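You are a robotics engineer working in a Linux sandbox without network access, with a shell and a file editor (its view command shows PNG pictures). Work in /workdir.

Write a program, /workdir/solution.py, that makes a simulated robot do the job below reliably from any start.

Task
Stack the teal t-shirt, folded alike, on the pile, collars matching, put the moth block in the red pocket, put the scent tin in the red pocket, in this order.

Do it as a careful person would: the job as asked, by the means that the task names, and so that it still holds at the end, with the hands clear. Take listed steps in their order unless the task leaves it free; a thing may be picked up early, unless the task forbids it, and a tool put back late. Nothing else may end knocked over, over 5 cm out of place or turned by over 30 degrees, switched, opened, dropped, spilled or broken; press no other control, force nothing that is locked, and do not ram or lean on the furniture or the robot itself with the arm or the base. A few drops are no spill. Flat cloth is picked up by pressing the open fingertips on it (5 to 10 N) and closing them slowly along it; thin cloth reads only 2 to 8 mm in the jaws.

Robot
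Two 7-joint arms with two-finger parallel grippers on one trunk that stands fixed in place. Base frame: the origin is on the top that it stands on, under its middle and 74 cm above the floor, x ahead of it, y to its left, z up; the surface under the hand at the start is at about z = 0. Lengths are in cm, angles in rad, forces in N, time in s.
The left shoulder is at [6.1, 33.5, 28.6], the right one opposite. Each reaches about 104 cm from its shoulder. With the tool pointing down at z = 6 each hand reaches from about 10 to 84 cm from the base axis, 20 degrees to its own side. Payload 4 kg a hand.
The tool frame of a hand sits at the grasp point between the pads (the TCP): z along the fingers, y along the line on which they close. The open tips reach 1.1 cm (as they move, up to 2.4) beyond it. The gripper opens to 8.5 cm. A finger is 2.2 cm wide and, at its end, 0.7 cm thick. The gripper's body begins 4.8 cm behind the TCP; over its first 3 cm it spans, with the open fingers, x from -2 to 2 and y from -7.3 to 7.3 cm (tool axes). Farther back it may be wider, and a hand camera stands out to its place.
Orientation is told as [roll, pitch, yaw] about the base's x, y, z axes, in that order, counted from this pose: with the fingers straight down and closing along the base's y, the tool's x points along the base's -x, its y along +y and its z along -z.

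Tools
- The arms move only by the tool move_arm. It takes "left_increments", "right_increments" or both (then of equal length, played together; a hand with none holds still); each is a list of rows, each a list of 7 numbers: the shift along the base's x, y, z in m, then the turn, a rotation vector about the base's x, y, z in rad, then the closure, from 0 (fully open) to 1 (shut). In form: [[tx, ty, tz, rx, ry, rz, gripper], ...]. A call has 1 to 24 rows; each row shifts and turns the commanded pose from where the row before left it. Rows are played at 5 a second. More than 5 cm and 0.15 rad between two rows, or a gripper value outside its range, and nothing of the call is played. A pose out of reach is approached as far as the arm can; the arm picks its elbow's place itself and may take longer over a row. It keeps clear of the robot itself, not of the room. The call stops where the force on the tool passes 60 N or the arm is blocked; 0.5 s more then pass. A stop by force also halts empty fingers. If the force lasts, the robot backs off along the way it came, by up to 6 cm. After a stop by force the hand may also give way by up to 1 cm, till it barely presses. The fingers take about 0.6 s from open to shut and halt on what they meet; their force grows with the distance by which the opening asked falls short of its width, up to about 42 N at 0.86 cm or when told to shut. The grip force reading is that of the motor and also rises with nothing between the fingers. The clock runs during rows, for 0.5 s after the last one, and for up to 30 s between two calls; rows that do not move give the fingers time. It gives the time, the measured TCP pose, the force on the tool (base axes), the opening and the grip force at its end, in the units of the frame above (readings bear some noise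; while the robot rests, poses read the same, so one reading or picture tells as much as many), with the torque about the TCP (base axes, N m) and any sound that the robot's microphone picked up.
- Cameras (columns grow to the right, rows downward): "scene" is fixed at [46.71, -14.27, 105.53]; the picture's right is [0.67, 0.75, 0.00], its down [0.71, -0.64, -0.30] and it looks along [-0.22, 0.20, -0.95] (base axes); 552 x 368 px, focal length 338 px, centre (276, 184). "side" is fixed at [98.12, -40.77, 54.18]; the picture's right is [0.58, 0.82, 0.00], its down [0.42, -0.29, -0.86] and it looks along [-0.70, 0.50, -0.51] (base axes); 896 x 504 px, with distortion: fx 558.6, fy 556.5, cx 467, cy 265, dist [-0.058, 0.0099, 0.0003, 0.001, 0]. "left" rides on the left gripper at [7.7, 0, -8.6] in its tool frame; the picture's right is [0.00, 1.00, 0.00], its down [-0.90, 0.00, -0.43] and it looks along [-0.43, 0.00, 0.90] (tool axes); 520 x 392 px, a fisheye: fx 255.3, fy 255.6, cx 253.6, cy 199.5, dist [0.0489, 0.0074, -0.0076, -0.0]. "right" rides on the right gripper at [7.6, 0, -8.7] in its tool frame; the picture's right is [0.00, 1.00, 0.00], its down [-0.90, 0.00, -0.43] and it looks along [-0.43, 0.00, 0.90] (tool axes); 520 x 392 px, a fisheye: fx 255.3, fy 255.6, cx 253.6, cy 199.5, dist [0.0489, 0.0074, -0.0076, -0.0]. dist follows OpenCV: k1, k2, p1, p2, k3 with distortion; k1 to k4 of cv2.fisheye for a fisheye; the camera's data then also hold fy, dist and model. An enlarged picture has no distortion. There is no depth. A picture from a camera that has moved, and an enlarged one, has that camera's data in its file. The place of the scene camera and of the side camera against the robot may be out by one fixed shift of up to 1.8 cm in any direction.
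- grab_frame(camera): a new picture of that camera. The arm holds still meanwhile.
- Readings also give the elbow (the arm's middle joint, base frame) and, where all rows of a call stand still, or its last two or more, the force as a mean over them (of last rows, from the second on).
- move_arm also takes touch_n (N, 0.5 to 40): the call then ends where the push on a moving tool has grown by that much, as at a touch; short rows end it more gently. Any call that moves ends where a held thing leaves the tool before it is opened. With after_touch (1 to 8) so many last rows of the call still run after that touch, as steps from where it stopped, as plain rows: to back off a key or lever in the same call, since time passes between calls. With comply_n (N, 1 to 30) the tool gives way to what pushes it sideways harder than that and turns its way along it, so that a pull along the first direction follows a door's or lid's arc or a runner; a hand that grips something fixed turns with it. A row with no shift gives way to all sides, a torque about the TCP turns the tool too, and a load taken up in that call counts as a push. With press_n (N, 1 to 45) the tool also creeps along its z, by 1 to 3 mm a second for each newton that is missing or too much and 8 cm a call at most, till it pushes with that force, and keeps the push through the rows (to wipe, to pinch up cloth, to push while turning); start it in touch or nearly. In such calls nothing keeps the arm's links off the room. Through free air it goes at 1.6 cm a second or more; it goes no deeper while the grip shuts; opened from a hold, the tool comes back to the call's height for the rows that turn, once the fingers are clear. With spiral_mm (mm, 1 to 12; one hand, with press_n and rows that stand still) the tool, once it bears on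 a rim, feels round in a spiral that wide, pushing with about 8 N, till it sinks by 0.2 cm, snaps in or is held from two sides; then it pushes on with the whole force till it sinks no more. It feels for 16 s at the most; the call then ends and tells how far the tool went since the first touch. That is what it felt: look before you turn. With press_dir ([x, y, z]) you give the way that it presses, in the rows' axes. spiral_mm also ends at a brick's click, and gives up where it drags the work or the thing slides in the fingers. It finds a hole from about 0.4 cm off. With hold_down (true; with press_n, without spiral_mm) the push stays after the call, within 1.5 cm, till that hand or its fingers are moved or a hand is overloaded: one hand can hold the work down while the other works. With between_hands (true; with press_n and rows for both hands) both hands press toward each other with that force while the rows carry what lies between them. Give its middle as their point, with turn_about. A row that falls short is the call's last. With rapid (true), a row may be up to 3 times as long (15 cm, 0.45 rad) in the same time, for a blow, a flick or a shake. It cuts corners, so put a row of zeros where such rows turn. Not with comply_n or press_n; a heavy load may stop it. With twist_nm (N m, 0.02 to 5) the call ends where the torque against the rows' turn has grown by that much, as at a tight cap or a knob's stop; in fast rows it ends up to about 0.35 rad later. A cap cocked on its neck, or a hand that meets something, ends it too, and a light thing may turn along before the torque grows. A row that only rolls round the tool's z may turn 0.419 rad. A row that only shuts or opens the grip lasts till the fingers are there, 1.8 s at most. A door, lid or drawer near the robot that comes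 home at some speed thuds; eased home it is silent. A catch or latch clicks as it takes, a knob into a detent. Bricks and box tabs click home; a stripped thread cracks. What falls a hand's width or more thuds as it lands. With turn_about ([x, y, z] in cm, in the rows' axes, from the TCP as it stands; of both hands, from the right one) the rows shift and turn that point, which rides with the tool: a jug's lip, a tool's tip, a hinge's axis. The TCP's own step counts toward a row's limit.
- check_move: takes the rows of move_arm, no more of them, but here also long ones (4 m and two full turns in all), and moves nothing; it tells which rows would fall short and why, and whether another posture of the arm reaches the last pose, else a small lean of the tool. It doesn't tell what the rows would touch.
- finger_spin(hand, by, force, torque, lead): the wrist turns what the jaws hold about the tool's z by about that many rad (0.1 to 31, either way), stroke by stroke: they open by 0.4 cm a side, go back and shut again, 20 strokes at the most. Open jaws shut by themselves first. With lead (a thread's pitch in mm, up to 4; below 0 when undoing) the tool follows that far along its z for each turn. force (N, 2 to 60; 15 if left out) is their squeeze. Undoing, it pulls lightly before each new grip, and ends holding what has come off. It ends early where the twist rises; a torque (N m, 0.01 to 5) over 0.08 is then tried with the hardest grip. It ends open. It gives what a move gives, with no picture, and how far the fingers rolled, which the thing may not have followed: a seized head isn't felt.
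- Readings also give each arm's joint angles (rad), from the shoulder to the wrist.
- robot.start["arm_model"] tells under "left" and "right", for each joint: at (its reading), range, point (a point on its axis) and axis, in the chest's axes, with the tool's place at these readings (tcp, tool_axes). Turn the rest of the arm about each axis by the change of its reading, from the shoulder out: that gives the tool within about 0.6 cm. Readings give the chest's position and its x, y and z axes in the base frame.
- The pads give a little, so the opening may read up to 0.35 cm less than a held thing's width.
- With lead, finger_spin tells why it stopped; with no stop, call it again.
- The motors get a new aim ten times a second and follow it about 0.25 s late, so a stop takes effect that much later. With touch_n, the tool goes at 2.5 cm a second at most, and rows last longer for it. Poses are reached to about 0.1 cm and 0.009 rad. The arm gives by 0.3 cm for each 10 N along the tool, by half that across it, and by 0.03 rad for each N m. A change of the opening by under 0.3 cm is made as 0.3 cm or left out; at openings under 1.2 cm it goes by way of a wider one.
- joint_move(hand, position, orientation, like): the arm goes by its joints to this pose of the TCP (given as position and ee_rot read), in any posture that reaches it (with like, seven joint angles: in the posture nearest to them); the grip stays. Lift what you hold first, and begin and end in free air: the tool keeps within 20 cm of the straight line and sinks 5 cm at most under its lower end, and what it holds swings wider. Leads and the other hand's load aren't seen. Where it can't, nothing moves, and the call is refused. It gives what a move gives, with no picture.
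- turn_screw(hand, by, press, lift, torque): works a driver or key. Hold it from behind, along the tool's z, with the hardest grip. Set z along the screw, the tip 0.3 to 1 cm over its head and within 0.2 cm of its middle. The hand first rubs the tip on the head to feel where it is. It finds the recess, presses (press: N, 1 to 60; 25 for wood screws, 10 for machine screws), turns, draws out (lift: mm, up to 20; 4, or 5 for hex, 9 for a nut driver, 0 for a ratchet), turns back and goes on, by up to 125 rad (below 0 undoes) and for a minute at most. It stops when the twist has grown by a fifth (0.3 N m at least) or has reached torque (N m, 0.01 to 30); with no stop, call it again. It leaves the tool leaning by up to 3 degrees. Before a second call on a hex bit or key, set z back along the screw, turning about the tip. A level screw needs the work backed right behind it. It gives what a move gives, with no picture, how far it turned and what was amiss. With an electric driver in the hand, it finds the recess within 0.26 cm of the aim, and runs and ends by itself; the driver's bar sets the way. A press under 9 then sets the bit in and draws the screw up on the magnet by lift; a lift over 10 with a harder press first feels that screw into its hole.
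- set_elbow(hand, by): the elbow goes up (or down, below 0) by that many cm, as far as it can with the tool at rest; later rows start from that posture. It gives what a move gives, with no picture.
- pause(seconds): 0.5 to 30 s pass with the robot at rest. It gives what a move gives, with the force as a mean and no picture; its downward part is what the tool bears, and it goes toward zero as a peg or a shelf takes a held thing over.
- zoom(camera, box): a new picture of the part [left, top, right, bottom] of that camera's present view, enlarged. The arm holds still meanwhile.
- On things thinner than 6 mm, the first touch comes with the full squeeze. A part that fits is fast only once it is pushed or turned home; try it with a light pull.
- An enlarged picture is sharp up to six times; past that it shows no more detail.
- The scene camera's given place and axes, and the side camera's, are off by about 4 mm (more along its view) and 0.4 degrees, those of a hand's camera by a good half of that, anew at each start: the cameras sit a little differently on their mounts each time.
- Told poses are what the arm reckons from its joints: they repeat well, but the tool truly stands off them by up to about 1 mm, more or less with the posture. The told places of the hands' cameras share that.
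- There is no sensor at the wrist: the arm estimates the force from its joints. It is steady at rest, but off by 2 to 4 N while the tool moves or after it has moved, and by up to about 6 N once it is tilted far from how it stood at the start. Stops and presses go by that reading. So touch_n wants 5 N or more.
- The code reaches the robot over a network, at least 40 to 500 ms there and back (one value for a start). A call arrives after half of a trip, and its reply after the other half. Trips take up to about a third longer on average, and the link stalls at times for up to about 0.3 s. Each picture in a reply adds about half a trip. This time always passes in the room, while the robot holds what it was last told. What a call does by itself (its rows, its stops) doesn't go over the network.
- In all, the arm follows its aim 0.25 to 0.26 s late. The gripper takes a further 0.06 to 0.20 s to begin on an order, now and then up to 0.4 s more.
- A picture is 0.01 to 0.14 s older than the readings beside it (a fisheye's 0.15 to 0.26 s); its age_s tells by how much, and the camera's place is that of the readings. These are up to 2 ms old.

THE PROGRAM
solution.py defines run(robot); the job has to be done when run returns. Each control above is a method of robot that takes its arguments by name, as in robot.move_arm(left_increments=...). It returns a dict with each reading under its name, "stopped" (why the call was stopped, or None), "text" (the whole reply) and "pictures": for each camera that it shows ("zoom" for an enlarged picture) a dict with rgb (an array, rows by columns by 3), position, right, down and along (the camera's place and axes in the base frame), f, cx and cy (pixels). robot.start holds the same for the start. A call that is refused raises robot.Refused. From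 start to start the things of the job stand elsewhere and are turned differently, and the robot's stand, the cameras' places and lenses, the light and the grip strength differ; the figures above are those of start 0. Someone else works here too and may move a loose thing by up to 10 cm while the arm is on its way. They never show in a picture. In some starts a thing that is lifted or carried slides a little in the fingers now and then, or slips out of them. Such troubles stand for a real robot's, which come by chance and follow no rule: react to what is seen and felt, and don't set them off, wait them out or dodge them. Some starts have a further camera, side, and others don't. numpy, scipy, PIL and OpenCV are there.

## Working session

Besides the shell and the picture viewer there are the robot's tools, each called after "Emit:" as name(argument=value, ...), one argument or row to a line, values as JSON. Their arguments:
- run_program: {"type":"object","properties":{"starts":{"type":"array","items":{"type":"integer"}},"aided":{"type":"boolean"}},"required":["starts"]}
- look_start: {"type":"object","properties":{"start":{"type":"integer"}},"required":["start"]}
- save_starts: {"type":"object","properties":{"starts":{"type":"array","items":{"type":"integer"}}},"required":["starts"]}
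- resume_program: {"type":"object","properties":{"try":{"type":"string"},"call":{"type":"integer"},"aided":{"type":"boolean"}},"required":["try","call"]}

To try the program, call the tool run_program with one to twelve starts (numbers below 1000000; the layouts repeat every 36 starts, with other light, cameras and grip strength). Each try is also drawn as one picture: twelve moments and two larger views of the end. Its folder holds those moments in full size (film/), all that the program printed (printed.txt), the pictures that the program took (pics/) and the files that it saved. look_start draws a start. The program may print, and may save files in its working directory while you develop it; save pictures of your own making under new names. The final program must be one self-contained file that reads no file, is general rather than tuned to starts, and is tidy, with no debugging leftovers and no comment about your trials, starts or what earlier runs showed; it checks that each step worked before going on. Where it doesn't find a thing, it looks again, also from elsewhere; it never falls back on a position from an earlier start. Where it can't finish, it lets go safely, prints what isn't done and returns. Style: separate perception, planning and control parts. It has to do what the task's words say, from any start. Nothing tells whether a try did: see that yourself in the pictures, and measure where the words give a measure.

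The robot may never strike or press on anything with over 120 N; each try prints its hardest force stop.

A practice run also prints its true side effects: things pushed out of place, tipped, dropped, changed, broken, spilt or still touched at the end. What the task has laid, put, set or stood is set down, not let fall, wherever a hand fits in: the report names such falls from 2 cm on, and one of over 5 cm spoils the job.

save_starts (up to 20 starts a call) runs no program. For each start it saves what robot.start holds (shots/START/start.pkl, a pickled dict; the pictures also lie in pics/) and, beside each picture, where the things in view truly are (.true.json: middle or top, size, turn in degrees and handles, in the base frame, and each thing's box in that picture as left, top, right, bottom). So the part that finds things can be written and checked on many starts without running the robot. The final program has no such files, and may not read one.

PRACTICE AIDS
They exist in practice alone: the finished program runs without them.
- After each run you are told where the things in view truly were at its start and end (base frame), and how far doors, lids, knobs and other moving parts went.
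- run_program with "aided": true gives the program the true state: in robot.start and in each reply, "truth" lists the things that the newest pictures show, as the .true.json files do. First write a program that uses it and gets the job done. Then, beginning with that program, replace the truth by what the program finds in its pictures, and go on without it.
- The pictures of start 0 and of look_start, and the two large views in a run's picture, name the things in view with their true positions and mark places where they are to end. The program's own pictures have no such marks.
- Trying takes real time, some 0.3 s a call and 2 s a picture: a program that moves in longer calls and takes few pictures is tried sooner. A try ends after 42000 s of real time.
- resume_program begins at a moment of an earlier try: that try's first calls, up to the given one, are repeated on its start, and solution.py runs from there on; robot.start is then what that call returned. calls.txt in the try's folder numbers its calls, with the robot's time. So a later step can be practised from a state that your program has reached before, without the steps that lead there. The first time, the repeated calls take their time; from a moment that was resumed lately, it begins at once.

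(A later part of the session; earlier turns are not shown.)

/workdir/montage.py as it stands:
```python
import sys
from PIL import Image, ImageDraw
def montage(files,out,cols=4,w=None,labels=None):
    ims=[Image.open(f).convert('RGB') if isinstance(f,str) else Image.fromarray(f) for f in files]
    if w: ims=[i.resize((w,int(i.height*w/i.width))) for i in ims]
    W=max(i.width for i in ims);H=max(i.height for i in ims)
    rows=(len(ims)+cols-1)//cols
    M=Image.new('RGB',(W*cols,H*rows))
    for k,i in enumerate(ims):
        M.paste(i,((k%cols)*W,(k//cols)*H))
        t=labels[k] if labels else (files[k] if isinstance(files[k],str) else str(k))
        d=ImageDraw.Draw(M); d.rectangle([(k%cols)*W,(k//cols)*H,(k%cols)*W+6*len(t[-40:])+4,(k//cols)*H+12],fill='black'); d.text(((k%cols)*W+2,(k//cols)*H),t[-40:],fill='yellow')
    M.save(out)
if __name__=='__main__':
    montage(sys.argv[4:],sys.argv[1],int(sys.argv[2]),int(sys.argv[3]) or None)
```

Emit:
run_program(
  starts=[0,1,2,3,4,5,7,9,13,14,17,19],
  aided=true,
)

```text
start 0: the program ran to its end; ended at 338 s after 131 calls; force stops 0; side effects: none; picture: runs/005_start0/film.png
truly, at the start (base frame, cm): teal t-shirt middle [43.9, 45.5, 3.2], its own corners (two of the hem, then the upper outer ends) [[45.9, 53.2, 0.1], [44.4, 46.1, 0.1], [32.9, 43.9, 0.1], [52.9, 48.4, 0.1]], the middle of its top edge [39.1, 38.3, 0.5], 20% lying open; moth block middle [25.6, -16.8, 1.5], turned -180.0 degrees; red pocket top [51.9, -8.9, 0.6], turned 91.0 degrees; scent tin middle [25.6, -7.8, 1.6], turned -180.0 degrees; long dish middle [25.6, -12.3, 0.6], turned -180.0 degrees; linen tray middle [52.1, -20.4, 1.6], turned 91.0 degrees; folded orange t-shirt middle [52.2, -24.1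, 3.7], turned 92.0 degrees; folded blue t-shirt middle [51.9, -23.7, 1.6], turned 90.0 degrees
truly, at the end (base frame, cm): teal t-shirt middle [46.9, 16.8, 0.9], its own corners (two of the hem, then the upper outer ends) [[24.4, 27.7, 0.2], [43.0, 4.9, 1.6], [65.5, 29.6, 1.8], [33.6, 1.5, 1.5]], the middle of its top edge [58.6, 6.7, 0.5], 56% lying open; moth block middle [25.6, -16.8, 1.5], turned -180.0 degrees; red pocket top [51.9, -8.9, 0.6], turned 91.0 degrees; scent tin middle [25.6, -7.8, 1.6], turned -180.0 degrees; long dish middle [25.6, -12.3, 0.6], turned -180.0 degrees; linen tray middle [52.1, -20.4, 1.6], turned 91.0 degrees; folded orange t-shirt middle [52.2, -24.1, 3.7], turned 92.0 degrees; folded blue t-shirt middle [51.9, -23.7, 1.6], turned 90.0 degrees
Trying again: the right hand holds no cloth.
Trying again: the shirt has been moved.
Trying again: the shirt has been moved.
Stopped: the t-shirt could not be folded. Not done: stacking the teal t-shirt on the pile; putting the moth block in the red pocket; putting the scent tin in the red pocket.

start 1: the program ran to its end; ended at 465 s after 229 calls; force stops 0; side effects: none; picture: runs/005_start1/film.png
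truly, at the start (base frame, cm): teal t-shirt middle [50.7, 38.8, 3.2], its own corners (two of the hem, then the upper outer ends) [[47.5, 46.0, 0.1], [50.8, 39.5, 0.1], [43.1, 30.7, 0.1], [56.0, 46.6, 0.1]], the middle of its top edge [51.4, 30.1, 0.5], 21% lying open; moth block middle [26.9, -29.7, 1.5], turned -80.0 degrees; red pocket top [54.7, -17.9, 0.6], turned 76.0 degrees; scent tin middle [18.1, -31.2, 1.6], turned -80.0 degrees; folded orange t-shirt middle [50.9, -32.7, 3.7], turned 76.0 degrees; linen tray middle [51.8, -29.0, 1.6], turned 76.0 degrees; folded blue t-shirt middle [51.0, -31.8, 1.6], turned 75.0 degrees; long dish middle [22.5, -30.5, 0.6], turned -80.0 degrees
truly, at the end (base frame, cm): teal t-shirt middle [50.3, -32.7, 6.4], its own corners (two of the hem, then the upper outer ends) [[38.3, -29.9, 6.0], [39.0, -26.9, 4.2], [53.4, -24.6, 5.6], [50.4, -37.7, 6.6]], the middle of its top edge [44.2, -30.6, 7.8], 26% lying open; moth block middle [57.3, -18.8, 1.7], turned -104.0 degrees; red pocket top [54.7, -17.9, 0.6], turned 76.0 degrees; scent tin middle [18.1, -31.2, 1.6], turned -80.0 degrees; folded orange t-shirt middle [50.9, -32.7, 3.7], turned 76.0 degrees; folded blue t-shirt middle [51.0, -31.8, 1.6], turned 75.0 degrees
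Trying again: the right hand holds no cloth.
misfits [ 2.4 -2.6  0.4 -0.5] print 0.0
Trying again: the moth block does not keep its place.
Trying again: the moth block was not found.
Trying again: the moth block was not found.
Trying again: the moth block was not found.
Stopped: the moth block was not seen in the pocket. Not done: putting the moth block in the red pocket; putting the scent tin in the red pocket.

start 2: the program ran to its end; ended at 450 s after 211 calls; force stops 0; side effects: none; picture: runs/005_start2/film.png
truly, at the start (base frame, cm): teal t-shirt middle [43.0, 53.0, 3.2], its own corners (two of the hem, then the upper outer ends) [[43.6, 60.9, 0.1], [43.4, 53.6, 0.1], [32.5, 49.4, 0.1], [51.4, 57.4, 0.1]], the middle of its top edge [39.6, 45.0, 0.5], 21% lying open; moth block middle [19.2, -26.5, 1.5], turned 145.0 degrees; red pocket top [53.9, -10.2, 0.6], turned 81.0 degrees; scent tin middle [24.4, -19.1, 1.6], turned 145.0 degrees; folded orange t-shirt middle [51.5, -25.3, 3.7], turned 81.0 degrees; linen tray middle [52.0, -21.6, 1.6], turned 81.0 degrees; folded blue t-shirt middle [51.4, -24.1, 1.6], turned 80.0 degrees; long dish middle [21.8, -22.8, 0.6], turned 145.0 degrees
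truly, at the end (base frame, cm): teal t-shirt middle [52.2, -25.1, 6.1], its own corners (two of the hem, then the upper outer ends) [[38.1, -30.9, 4.8], [42.1, -13.9, 5.9], [52.2, -18.9, 6.1], [52.8, -33.2, 5.8]], the middle of its top edge [43.6, -23.4, 6.5], 31% lying open; moth block middle [57.3, -11.1, 1.7], turned -99.0 degrees; red pocket top [53.8, -10.2, 0.6], turned 81.0 degrees; scent tin middle [24.4, -19.1, 1.6], turned 145.0 degrees
misfits [ 0.7 -0.8  1.4  1.4] print 0.0
Trying again: the moth block does not keep its place.
Trying again: the moth block was not found.
Trying again: the moth block was not found.
Trying again: the moth block was not found.
Stopped: the moth block was not seen in the pocket. Not done: putting the moth block in the red pocket; putting the scent tin in the red pocket.

start 3: the program ran to its end; ended at 360 s after 187 calls; force stops 0; side effects: none; picture: runs/005_start3/film.png
truly, at the start (base frame, cm): teal t-shirt middle [47.1, 30.6, 3.2], its own corners (two of the hem, then the upper outer ends) [[44.8, 38.3, 0.1], [47.3, 31.4, 0.1], [38.6, 23.6, 0.1], [53.3, 37.8, 0.1]], the middle of its top edge [46.8, 22.0, 0.5], 21% lying open; moth block middle [21.4, -38.2, 1.5], turned 15.0 degrees; red pocket top [55.6, -22.8, 0.6], turned 89.0 degrees; scent tin middle [23.7, -46.9, 1.6], turned 15.0 degrees; long dish middle [22.6, -42.6, 0.6], turned 15.0 degrees
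truly, at the end (base frame, cm): teal t-shirt middle [51.5, -39.5, 5.9], its own corners (two of the hem, then the upper outer ends) [[40.7, -40.4, 1.1], [40.7, -37.6, 1.8], [54.9, -30.5, 5.1], [52.8, -38.4, 7.1]], the middle of its top edge [44.9, -35.8, 5.9], 24% lying open; moth block middle [58.4, -22.3, 1.7], turned 89.0 degrees; red pocket top [55.6, -22.8, 0.6], turned 89.0 degrees; scent tin middle [23.7, -46.9, 1.6], turned 15.0 degrees; folded orange t-shirt middle [55.4, -38.1, 3.7], turned 89.0 degrees; folded blue t-shirt middle [55.2, -37.5, 1.6], turned 88.0 degrees
misfits [ 2.9 -4.   2.7  0.2] print 0.0
Trying again: the moth block was not found.
Trying again: the moth block was not found.
Trying again: the moth block was not found.
Trying again: the moth block was not found.
Stopped: the moth block was not seen in the pocket. Not done: putting the moth block in the red pocket; putting the scent tin in the red pocket.

start 4: the program ran to its end; ended at 415 s after 187 calls; force stops 0; side effects: none; picture: runs/005_start4/film.png
truly, at the start (base frame, cm): teal t-shirt middle [53.3, 28.7, 3.2], its own corners (two of the hem, then the upper outer ends) [[52.1, 36.6, 0.1], [53.6, 29.4, 0.1], [44.0, 22.8, 0.1], [60.5, 35.0, 0.1]], the middle of its top edge [51.9, 20.1, 0.5], 21% lying open; moth block middle [26.0, -59.0, 1.5], turned 179.0 degrees; red pocket top [54.9, -30.3, 0.6], turned 81.0 degrees; scent tin middle [26.1, -50.0, 1.6], turned 179.0 degrees; long dish middle [26.1, -54.5, 0.6], turned 179.0 degrees
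truly, at the end (base frame, cm): teal t-shirt middle [49.7, -47.5, 5.9], its own corners (two of the hem, then the upper outer ends) [[38.6, -48.9, 1.2], [41.2, -39.4, 5.6], [52.2, -40.3, 5.6], [48.1, -56.1, 2.5]], the middle of its top edge [42.6, -42.4, 6.3], 27% lying open; moth block middle [58.1, -31.0, 1.7], turned -99.0 degrees; red pocket top [54.9, -30.3, 0.6], turned 81.0 degrees; scent tin middle [26.1, -50.0, 1.6], turned 179.0 degrees; folded orange t-shirt middle [52.5, -45.3, 3.7], turned 81.0 degrees; folded blue t-shirt middle [52.5, -44.2, 1.6], turned 80.0 degrees; linen tray middle [53.1, -41.6, 1.6], turned 81.0 degrees; long dish middle [26.1, -54.5, 0.6], turned 179.0 degrees
misfits [ 2.8 -2.4  3.  -0. ] print 0.0
Trying again: the moth block was not found.
Trying again: the moth block was not found.
Trying again: the moth block was not found.
Trying again: the moth block was not found.
Stopped: the moth block was not seen in the pocket. Not done: putting the moth block in the red pocket; putting the scent tin in the red pocket.

start 5: the program ran to its end; ended at 399 s after 200 calls; force stops 0; side effects: none; picture: runs/005_start5/film.png
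truly, at the start (base frame, cm): teal t-shirt middle [52.2, 41.8, 3.2], its own corners (two of the hem, then the upper outer ends) [[50.1, 49.5, 0.1], [52.4, 42.5, 0.1], [43.4, 35.0, 0.1], [58.6, 48.7, 0.1]], the middle of its top edge [51.6, 33.1, 0.5], 20% lying open; moth block middle [31.8, -34.8, 1.5], turned -173.0 degrees; red pocket top [52.4, -23.8, 0.6], turned 91.0 degrees; scent tin middle [30.6, -25.9, 1.6], turned -173.0 degrees; long dish middle [31.2, -30.3, 0.6], turned -173.0 degrees; linen tray middle [52.7, -35.3, 1.6], turned 91.0 degrees; folded orange t-shirt middle [52.8, -39.1, 3.7], turned 92.0 degrees; folded blue t-shirt middle [52.5, -38.7, 1.6], turned 91.0 degrees
truly, at the end (base frame, cm): teal t-shirt middle [51.8, -40.4, 6.3], its own corners (two of the hem, then the upper outer ends) [[38.4, -43.9, 2.9], [41.0, -40.3, 6.5], [51.0, -33.8, 6.4], [53.1, -45.6, 6.6]], the middle of its top edge [44.0, -38.9, 8.1], 25% lying open; moth block middle [55.4, -24.0, 1.7], turned -89.0 degrees; red pocket top [52.4, -23.8, 0.6], turned 91.0 degrees; scent tin middle [30.6, -25.9, 1.6], turned -173.0 degrees; folded orange t-shirt middle [52.8, -39.1, 3.7], turned 92.0 degrees; folded blue t-shirt middle [52.5, -38.7, 1.6], turned 91.0 degrees; linen tray middle [52.7, -35.3, 1.6], turned 91.0 degrees
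Trying again: the right hand holds no cloth.
misfits [ 1.7 -2.4  0.4 -0.9] print 0.0
Trying again: the moth block was not found.
Trying again: the moth block was not found.
Trying again: the moth block was not found.
Trying again: the moth block was not found.
Stopped: the moth block was not seen in the pocket. Not done: putting the moth block in the red pocket; putting the scent tin in the red pocket.

start 7: the program ran to its end; ended at 304 s after 134 calls; force stops 1, the hardest at 125 N; side effects: none; picture: runs/005_start7/film.png
truly, at the start (base frame, cm): teal t-shirt middle [43.1, 36.7, 3.2], its own corners (two of the hem, then the upper outer ends) [[42.7, 44.6, 0.1], [43.5, 37.4, 0.1], [33.2, 31.8, 0.1], [50.9, 42.2, 0.1]], the middle of its top edge [40.8, 28.3, 0.5], 21% lying open; moth block middle [16.7, -18.7, 1.5], turned 79.0 degrees; red pocket top [49.2, -22.7, 0.6], turned 97.0 degrees; scent tin middle [25.6, -20.4, 1.6], turned 79.0 degrees; folded orange t-shirt middle [51.2, -37.9, 3.7], turned 98.0 degrees; linen tray middle [50.7, -34.1, 1.6], turned 97.0 degrees; folded blue t-shirt middle [50.7, -37.9, 1.6], turned 96.0 degrees; long dish middle [21.2, -19.6, 0.6], turned 79.0 degrees
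truly, at the end (base frame, cm): teal t-shirt middle [46.0, 10.5, 0.6], its own corners (two of the hem, then the upper outer ends) [[26.1, 0.0, 2.6], [21.7, 18.5, 1.1], [52.3, 27.4, 0.1], [55.3, 7.7, 1.4]], the middle of its top edge [65.3, 13.1, 0.2], 72% lying open; moth block middle [16.7, -18.7, 1.5], turned 79.0 degrees; red pocket top [49.2, -22.7, 0.6], turned 97.0 degrees; scent tin middle [25.9, -20.9, 1.6], turned 73.0 degrees; long dish middle [21.2, -19.6, 0.6], turned 79.0 degrees
Trying again: a move was stopped: stopped in row 17 (left hand): the held thing left the tool; the commanded pose is now the measured one.
Trying again: the shirt has been moved.
Trying again: the shirt has been moved.
Trying again: the shirt has been moved.
Trying again: the hands did not get to the cloth.
Trying again: a move was stopped: stopped in row 2 (right hand): the force on the tool passed its limit at 125 N (the readings are from after the stop); the commanded pose is now the measured one.
Stopped: the t-shirt could not be folded. Not done: stacking the teal t-shirt on the pile; putting the moth block in the red pocket; putting the scent tin in the red pocket.

start 9: the program ran to its end; ended at 316 s after 131 calls; force stops 0; side effects: none; picture: runs/005_start9/film.png
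truly, at the start (base frame, cm): teal t-shirt middle [35.9, 39.0, 3.2], its own corners (two of the hem, then the upper outer ends) [[36.4, 46.9, 0.1], [36.3, 39.6, 0.1], [25.5, 35.3, 0.1], [44.2, 43.5, 0.1]], the middle of its top edge [32.6, 31.0, 0.5], 21% lying open; moth block middle [7.5, -12.6, 1.5], turned 70.0 degrees; red pocket top [40.3, -18.4, 0.6], turned 95.0 degrees; scent tin middle [15.9, -15.7, 1.6], turned 70.0 degrees; linen tray middle [41.3, -29.8, 1.6], turned 95.0 degrees; folded orange t-shirt middle [41.7, -33.6, 3.7], turned 96.0 degrees; folded blue t-shirt middle [41.3, -33.5, 1.6], turned 95.0 degrees
truly, at the end (base frame, cm): teal t-shirt middle [41.5, -32.4, 6.4], its own corners (two of the hem, then the upper outer ends) [[29.4, -35.7, 5.8], [29.1, -30.2, 6.4], [42.0, -26.1, 5.6], [43.4, -37.2, 6.7]], the middle of its top edge [35.1, -33.8, 8.8], 26% lying open; moth block middle [43.4, -18.1, 1.7], turned 95.0 degrees; red pocket top [40.3, -18.4, 0.6], turned 95.0 degrees; scent tin middle [34.4, -19.0, 1.8], turned 104.0 degrees; folded orange t-shirt middle [41.7, -33.6, 3.7], turned 96.0 degrees; linen tray middle [41.3, -29.8, 1.6], turned 95.0 degrees; folded blue t-shirt middle [41.3, -33.5, 1.6], turned 95.0 degrees; long dish middle [11.7, -14.2, 0.6], turned 70.0 degrees
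Trying again: the right hand holds no cloth.
misfits [ 2.2 -1.9 -1.8  1.1] print 0.0
Done.

start 13: the program ran to its end; ended at 424 s after 184 calls; force stops 0; side effects: none; picture: runs/005_start13/film.png
truly, at the start (base frame, cm): teal t-shirt middle [49.3, 42.5, 3.2], its own corners (two of the hem, then the upper outer ends) [[50.9, 50.3, 0.1], [49.8, 43.1, 0.1], [38.5, 40.2, 0.1], [58.1, 45.9, 0.1]], the middle of its top edge [45.0, 34.9, 0.5], 21% lying open; moth block middle [21.3, -30.2, 1.5], turned 1.0 degrees; red pocket top [44.1, -27.8, 0.6], turned 110.0 degrees; scent tin middle [21.5, -39.2, 1.6], turned 1.0 degrees; linen tray middle [48.1, -38.6, 1.6], turned 110.0 degrees; folded orange t-shirt middle [49.5, -42.1, 3.7], turned 111.0 degrees; folded blue t-shirt middle [49.1, -41.7, 1.6], turned 110.0 degrees; long dish middle [21.4, -34.7, 0.6], turned 1.0 degrees
truly, at the end (base frame, cm): teal t-shirt middle [49.5, -41.6, 6.2], its own corners (two of the hem, then the upper outer ends) [[40.3, -53.5, 3.8], [38.8, -38.0, 4.9], [49.1, -36.0, 6.1], [53.0, -47.6, 5.8]], the middle of its top edge [43.1, -42.4, 6.9], 29% lying open; moth block middle [47.2, -27.0, 1.7], turned 110.0 degrees; red pocket top [44.1, -27.8, 0.6], turned 110.0 degrees; scent tin middle [21.5, -39.2, 1.6], turned 1.0 degrees; folded orange t-shirt middle [49.4, -42.1, 3.7], turned 111.0 degrees; folded blue t-shirt middle [49.1, -41.7, 1.6], turned 110.0 degrees; linen tray middle [48.1, -38.6, 1.6], turned 110.0 degrees
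misfits [ 0.9 -1.4  1.6  1. ] print 0.0
Trying again: the moth block was not found.
Trying again: the moth block was not found.
Trying again: the moth block was not found.
Trying again: the moth block was not found.
Stopped: the moth block was not seen in the pocket. Not done: putting the moth block in the red pocket; putting the scent tin in the red pocket.

start 14: the program ran to its end; ended at 393 s after 134 calls; force stops 0; side effects: none; picture: runs/005_start14/film.png
truly, at the start (base frame, cm): teal t-shirt middle [33.6, 39.1, 3.2], its own corners (two of the hem, then the upper outer ends) [[31.2, 46.7, 0.1], [33.7, 39.9, 0.1], [25.1, 32.0, 0.1], [39.7, 46.3, 0.1]], the middle of its top edge [33.3, 30.5, 0.5], 21% lying open; moth block middle [16.5, -19.0, 1.5], turned -102.0 degrees; red pocket top [44.2, -19.6, 0.6], turned 82.0 degrees; scent tin middle [7.7, -17.1, 1.6], turned -102.0 degrees; linen tray middle [42.6, -31.0, 1.6], turned 82.0 degrees; folded orange t-shirt middle [42.1, -34.7, 3.7], turned 82.0 degrees; folded blue t-shirt middle [42.0, -33.6, 1.6], turned 81.0 degrees
truly, at the end (base frame, cm): teal t-shirt middle [37.7, 8.9, 0.6], its own corners (two of the hem, then the upper outer ends) [[13.9, 20.8, 0.2], [20.2, -8.8, 0.4], [48.4, -7.4, 0.1], [41.0, 26.8, 0.7]], the middle of its top edge [57.4, 12.7, 0.2], 89% lying open; moth block middle [16.5, -19.2, 1.5], turned -101.0 degrees; red pocket top [47.3, -21.7, 0.6], turned 76.0 degrees; scent tin middle [7.7, -17.1, 1.6], turned -102.0 degrees; long dish middle [12.1, -18.0, 0.6], turned -102.0 degrees; linen tray middle [44.6, -32.9, 1.6], turned 76.0 degrees; folded orange t-shirt middle [43.8, -36.5, 3.7], turned 77.0 degrees; folded blue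 t-shirt middle [43.8, -35.6, 1.6], turned 76.0 degrees
Trying again: a move was stopped: stopped in row 18 (left hand): the held thing left the tool; the commanded pose is now the measured one.
Trying again: the hands did not get to the cloth.
Trying again: the hands did not get to the cloth.
Trying again: the hands did not get to the cloth.
Stopped: the t-shirt could not be folded. Not done: stacking the teal t-shirt on the pile; putting the moth block in the red pocket; putting the scent tin in the red pocket.

start 17: the program ran to its end; ended at 307 s after 121 calls; force stops 0; side effects: none; picture: runs/005_start17/film.png
truly, at the start (base frame, cm): teal t-shirt middle [38.5, 45.4, 3.2], its own corners (two of the hem, then the upper outer ends) [[36.7, 53.1, 0.1], [38.7, 46.1, 0.1], [29.6, 38.8, 0.1], [45.1, 52.1, 0.1]], the middle of its top edge [37.7, 36.7, 0.5], 21% lying open; moth block middle [23.3, -11.9, 1.5], turned -2.0 degrees; red pocket top [49.7, -8.5, 0.6], turned 77.0 degrees; scent tin middle [23.0, -20.9, 1.6], turned -2.0 degrees; folded orange t-shirt middle [46.2, -23.4, 3.7], turned 77.0 degrees; linen tray middle [47.0, -19.7, 1.6], turned 77.0 degrees; folded blue t-shirt middle [46.2, -22.5, 1.6], turned 76.0 degrees; long dish middle [23.2, -16.4, 0.6], turned -2.0 degrees
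truly, at the end (base frame, cm): teal t-shirt middle [46.0, -22.7, 6.2], its own corners (two of the hem, then the upper outer ends) [[31.8, -25.7, 2.9], [35.8, -11.3, 2.1], [51.9, -17.9, 8.0], [48.0, -29.2, 7.3]], the middle of its top edge [38.0, -19.4, 5.3], 29% lying open; moth block middle [52.5, -9.2, 1.7], turned 77.0 degrees; red pocket top [49.6, -8.5, 0.6], turned 77.0 degrees; scent tin middle [43.7, -7.2, 1.8], turned 38.0 degrees; folded orange t-shirt middle [46.2, -23.4, 3.7], turned 77.0 degrees; linen tray middle [47.0, -19.7, 1.6], turned 77.0 degrees; folded blue t-shirt middle [46.2, -22.5, 1.6], turned 76.0 degrees; long dish middle [23.2, -16.4, 0.6], turned -2.0 degrees
misfits [ 1.1 -2.6  0.6  1.6] print 0.0
Done.

start 19: the program ran to its end; ended at 435 s after 201 calls; force stops 0; side effects: none; picture: runs/005_start19/film.png
truly, at the start (base frame, cm): teal t-shirt middle [49.8, 51.6, 3.2], its own corners (two of the hem, then the upper outer ends) [[51.4, 59.3, 0.1], [50.3, 52.1, 0.1], [39.0, 49.3, 0.1], [58.7, 54.9, 0.1]], the middle of its top edge [45.5, 44.0, 0.5], 21% lying open; moth block middle [16.7, -12.7, 1.5], turned 105.0 degrees; red pocket top [48.1, -7.8, 0.6], turned 92.0 degrees; scent tin middle [25.4, -10.4, 1.6], turned 105.0 degrees; long dish middle [21.0, -11.5, 0.6], turned 105.0 degrees; linen tray middle [48.5, -19.3, 1.6], turned 92.0 degrees; folded orange t-shirt middle [48.7, -23.0, 3.7], turned 93.0 degrees; folded blue t-shirt middle [48.2, -22.7, 1.6], turned 91.0 degrees
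truly, at the end (base frame, cm): teal t-shirt middle [49.2, -24.5, 5.7], its own corners (two of the hem, then the upper outer ends) [[41.0, -35.2, 0.3], [38.0, -19.7, 5.8], [46.3, -19.3, 5.6], [49.0, -30.6, 5.6]], the middle of its top edge [39.8, -23.1, 6.1], 32% lying open; moth block middle [51.4, -7.8, 1.7], turned 92.0 degrees; red pocket top [48.1, -7.8, 0.6], turned 92.0 degrees; scent tin middle [25.4, -10.4, 1.6], turned 105.0 degrees
Trying again: a move was stopped: stopped in row 4 (right hand): the held thing left the tool; the commanded pose is now the measured one.
misfits [-0.3 -0.9  3.6  0.1] print 30.32
Trying again: the moth block was not found.
Trying again: the moth block was not found.
Trying again: the moth block was not found.
Trying again: the moth block was not found.
Stopped: the moth block was not seen in the pocket. Not done: putting the moth block in the red pocket; putting the scent tin in the red pocket.
```

```bash
cd /workdir; ls runs/005_start2 runs/005_start2/pics | head -80; python3 montage.py tmp/m.png 5 380 $(for s in 1 2 3 4 5 9 13 17 19; do echo runs/005_start$s/stacked_zoom.png; done)
```

```text
runs/005_start2:
calls.txt
film
film.png
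hanging.png
hanging_right.png
hanging_side.png
laid_side.png
log.txt
pics
printed.txt
shirt1.png
shirt2.png
shirt3.png
shirt4.png
shirt5.png
solution.py
stacked.png
stacked_right.png
stacked_side.png
stacked_zoom.png
turning_side.png

runs/005_start2/pics:
000_left.json
000_left.png
000_right.json
000_right.png
000_scene.json
000_scene.png
000_side.json
000_side.png
005_right.json
005_right.png
007_right.json
007_right.png
009_right.json
009_right.png
013_left.json
013_left.png
016_left.json
016_left.png
021_left.json
021_left.png
022_right.json
022_right.png
036_left.json
036_left.png
041_left.json
041_left.png
042_right.json
042_right.png
055_left.json
055_left.png
060_left.json
060_left.png
061_right.json
061_right.png
073_left.json
073_left.png
078_left.json
078_left.png
079_right.json
079_right.png
090_left.json
090_left.png
096_left.json
096_left.png
097_right.json
097_right.png
103_side.json
103_side.png
104_right.json
104_right.png
106_side.json
106_side.png
108_side.json
108_side.png
115_right.json
115_right.png
```

View /workdir/tmp/m.png

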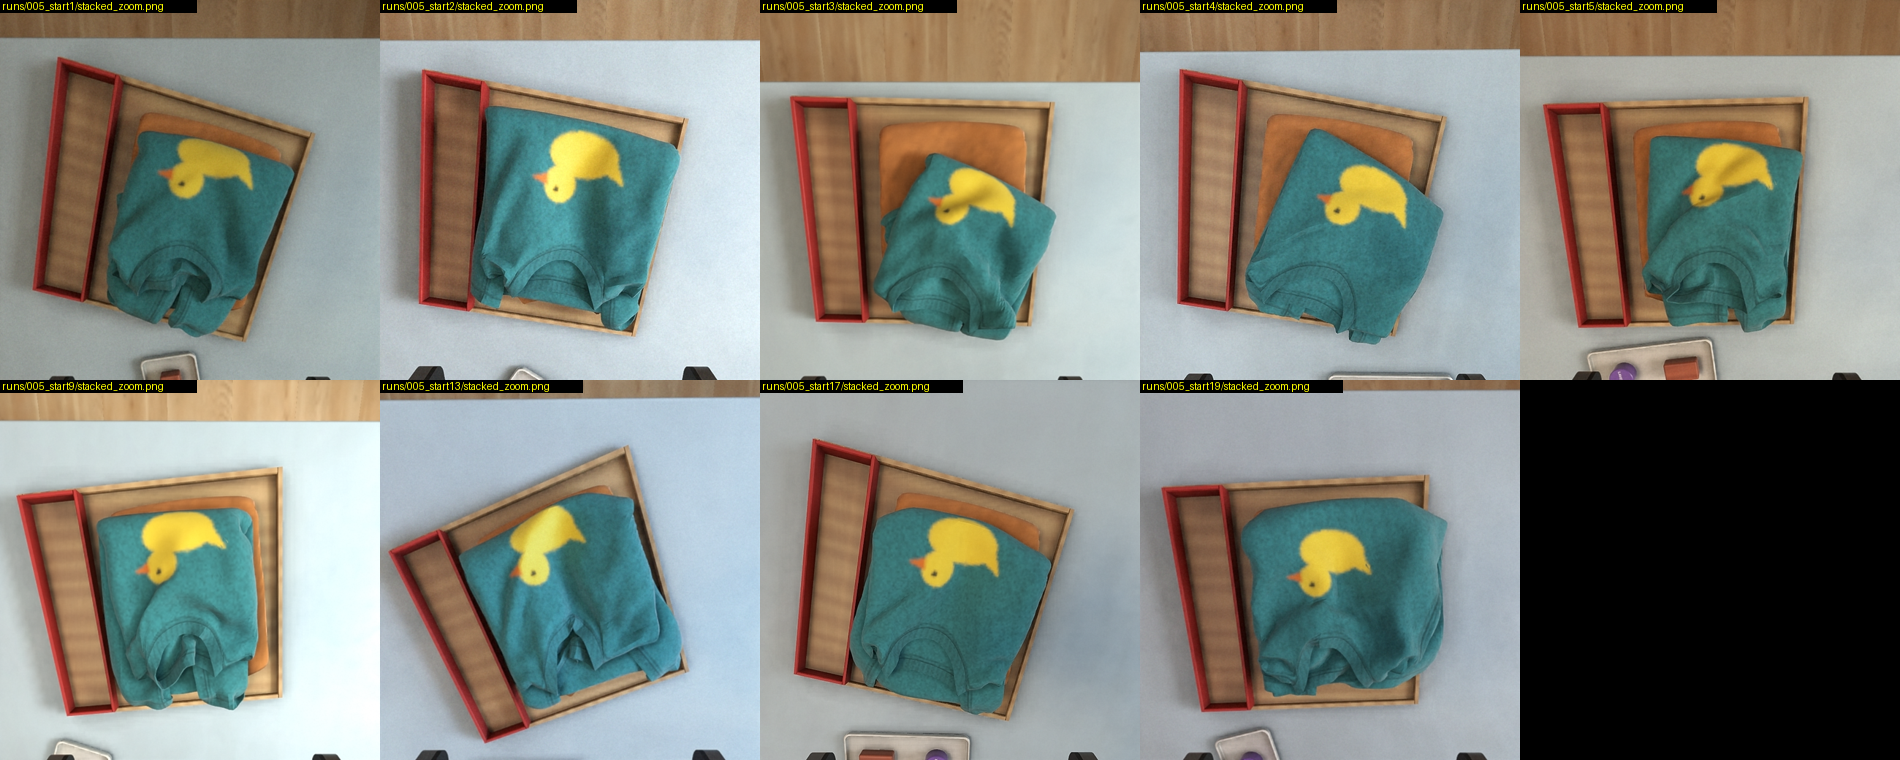

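```bash
cd /workdir; python3 - <<'EOF'
import cv2,glob,numpy as np
rows=[]
for s in (0,1,2,3,4,5):
    fs=sorted(glob.glob(f'runs/005_start{s}/shirt*.png'),key=lambda f:int(f.split('shirt')[-1][:-4]))
    ims=[cv2.imread(f)[::-1,::-1][70:420,100:580] for f in fs[:7]]
    ims=[cv2.resize(i,(288,210),interpolation=cv2.INTER_AREA) for i in ims]
    while len(ims)<7: ims.append(np.zeros_like(ims[0]))
    r=np.hstack(ims); cv2.putText(r,str(s),(5,20),0,.7,(0,0,255),2); rows.append(r)
cv2.imwrite('tmp/m.png',np.vstack(rows))
rows=[]
for s in (7,9,13,14,17,19):
    fs=sorted(glob.glob(f'runs/005_start{s}/shirt*.png'),key=lambda f:int(f.split('shirt')[-1][:-4]))
    ims=[cv2.imread(f)[::-1,::-1][70:420,100:580] for f in fs[:7]]
    ims=[cv2.resize(i,(288,210),interpolation=cv2.INTER_AREA) for i in ims]
    while len(ims)<7: ims.append(np.zeros_like(ims[0]))
    r=np.hstack(ims); cv2.putText(r,str(s),(5,20),0,.7,(0,0,255),2); rows.append(r)
cv2.imwrite('tmp/m2.png',np.vstack(rows))
EOF
```

```text
(no output)
```

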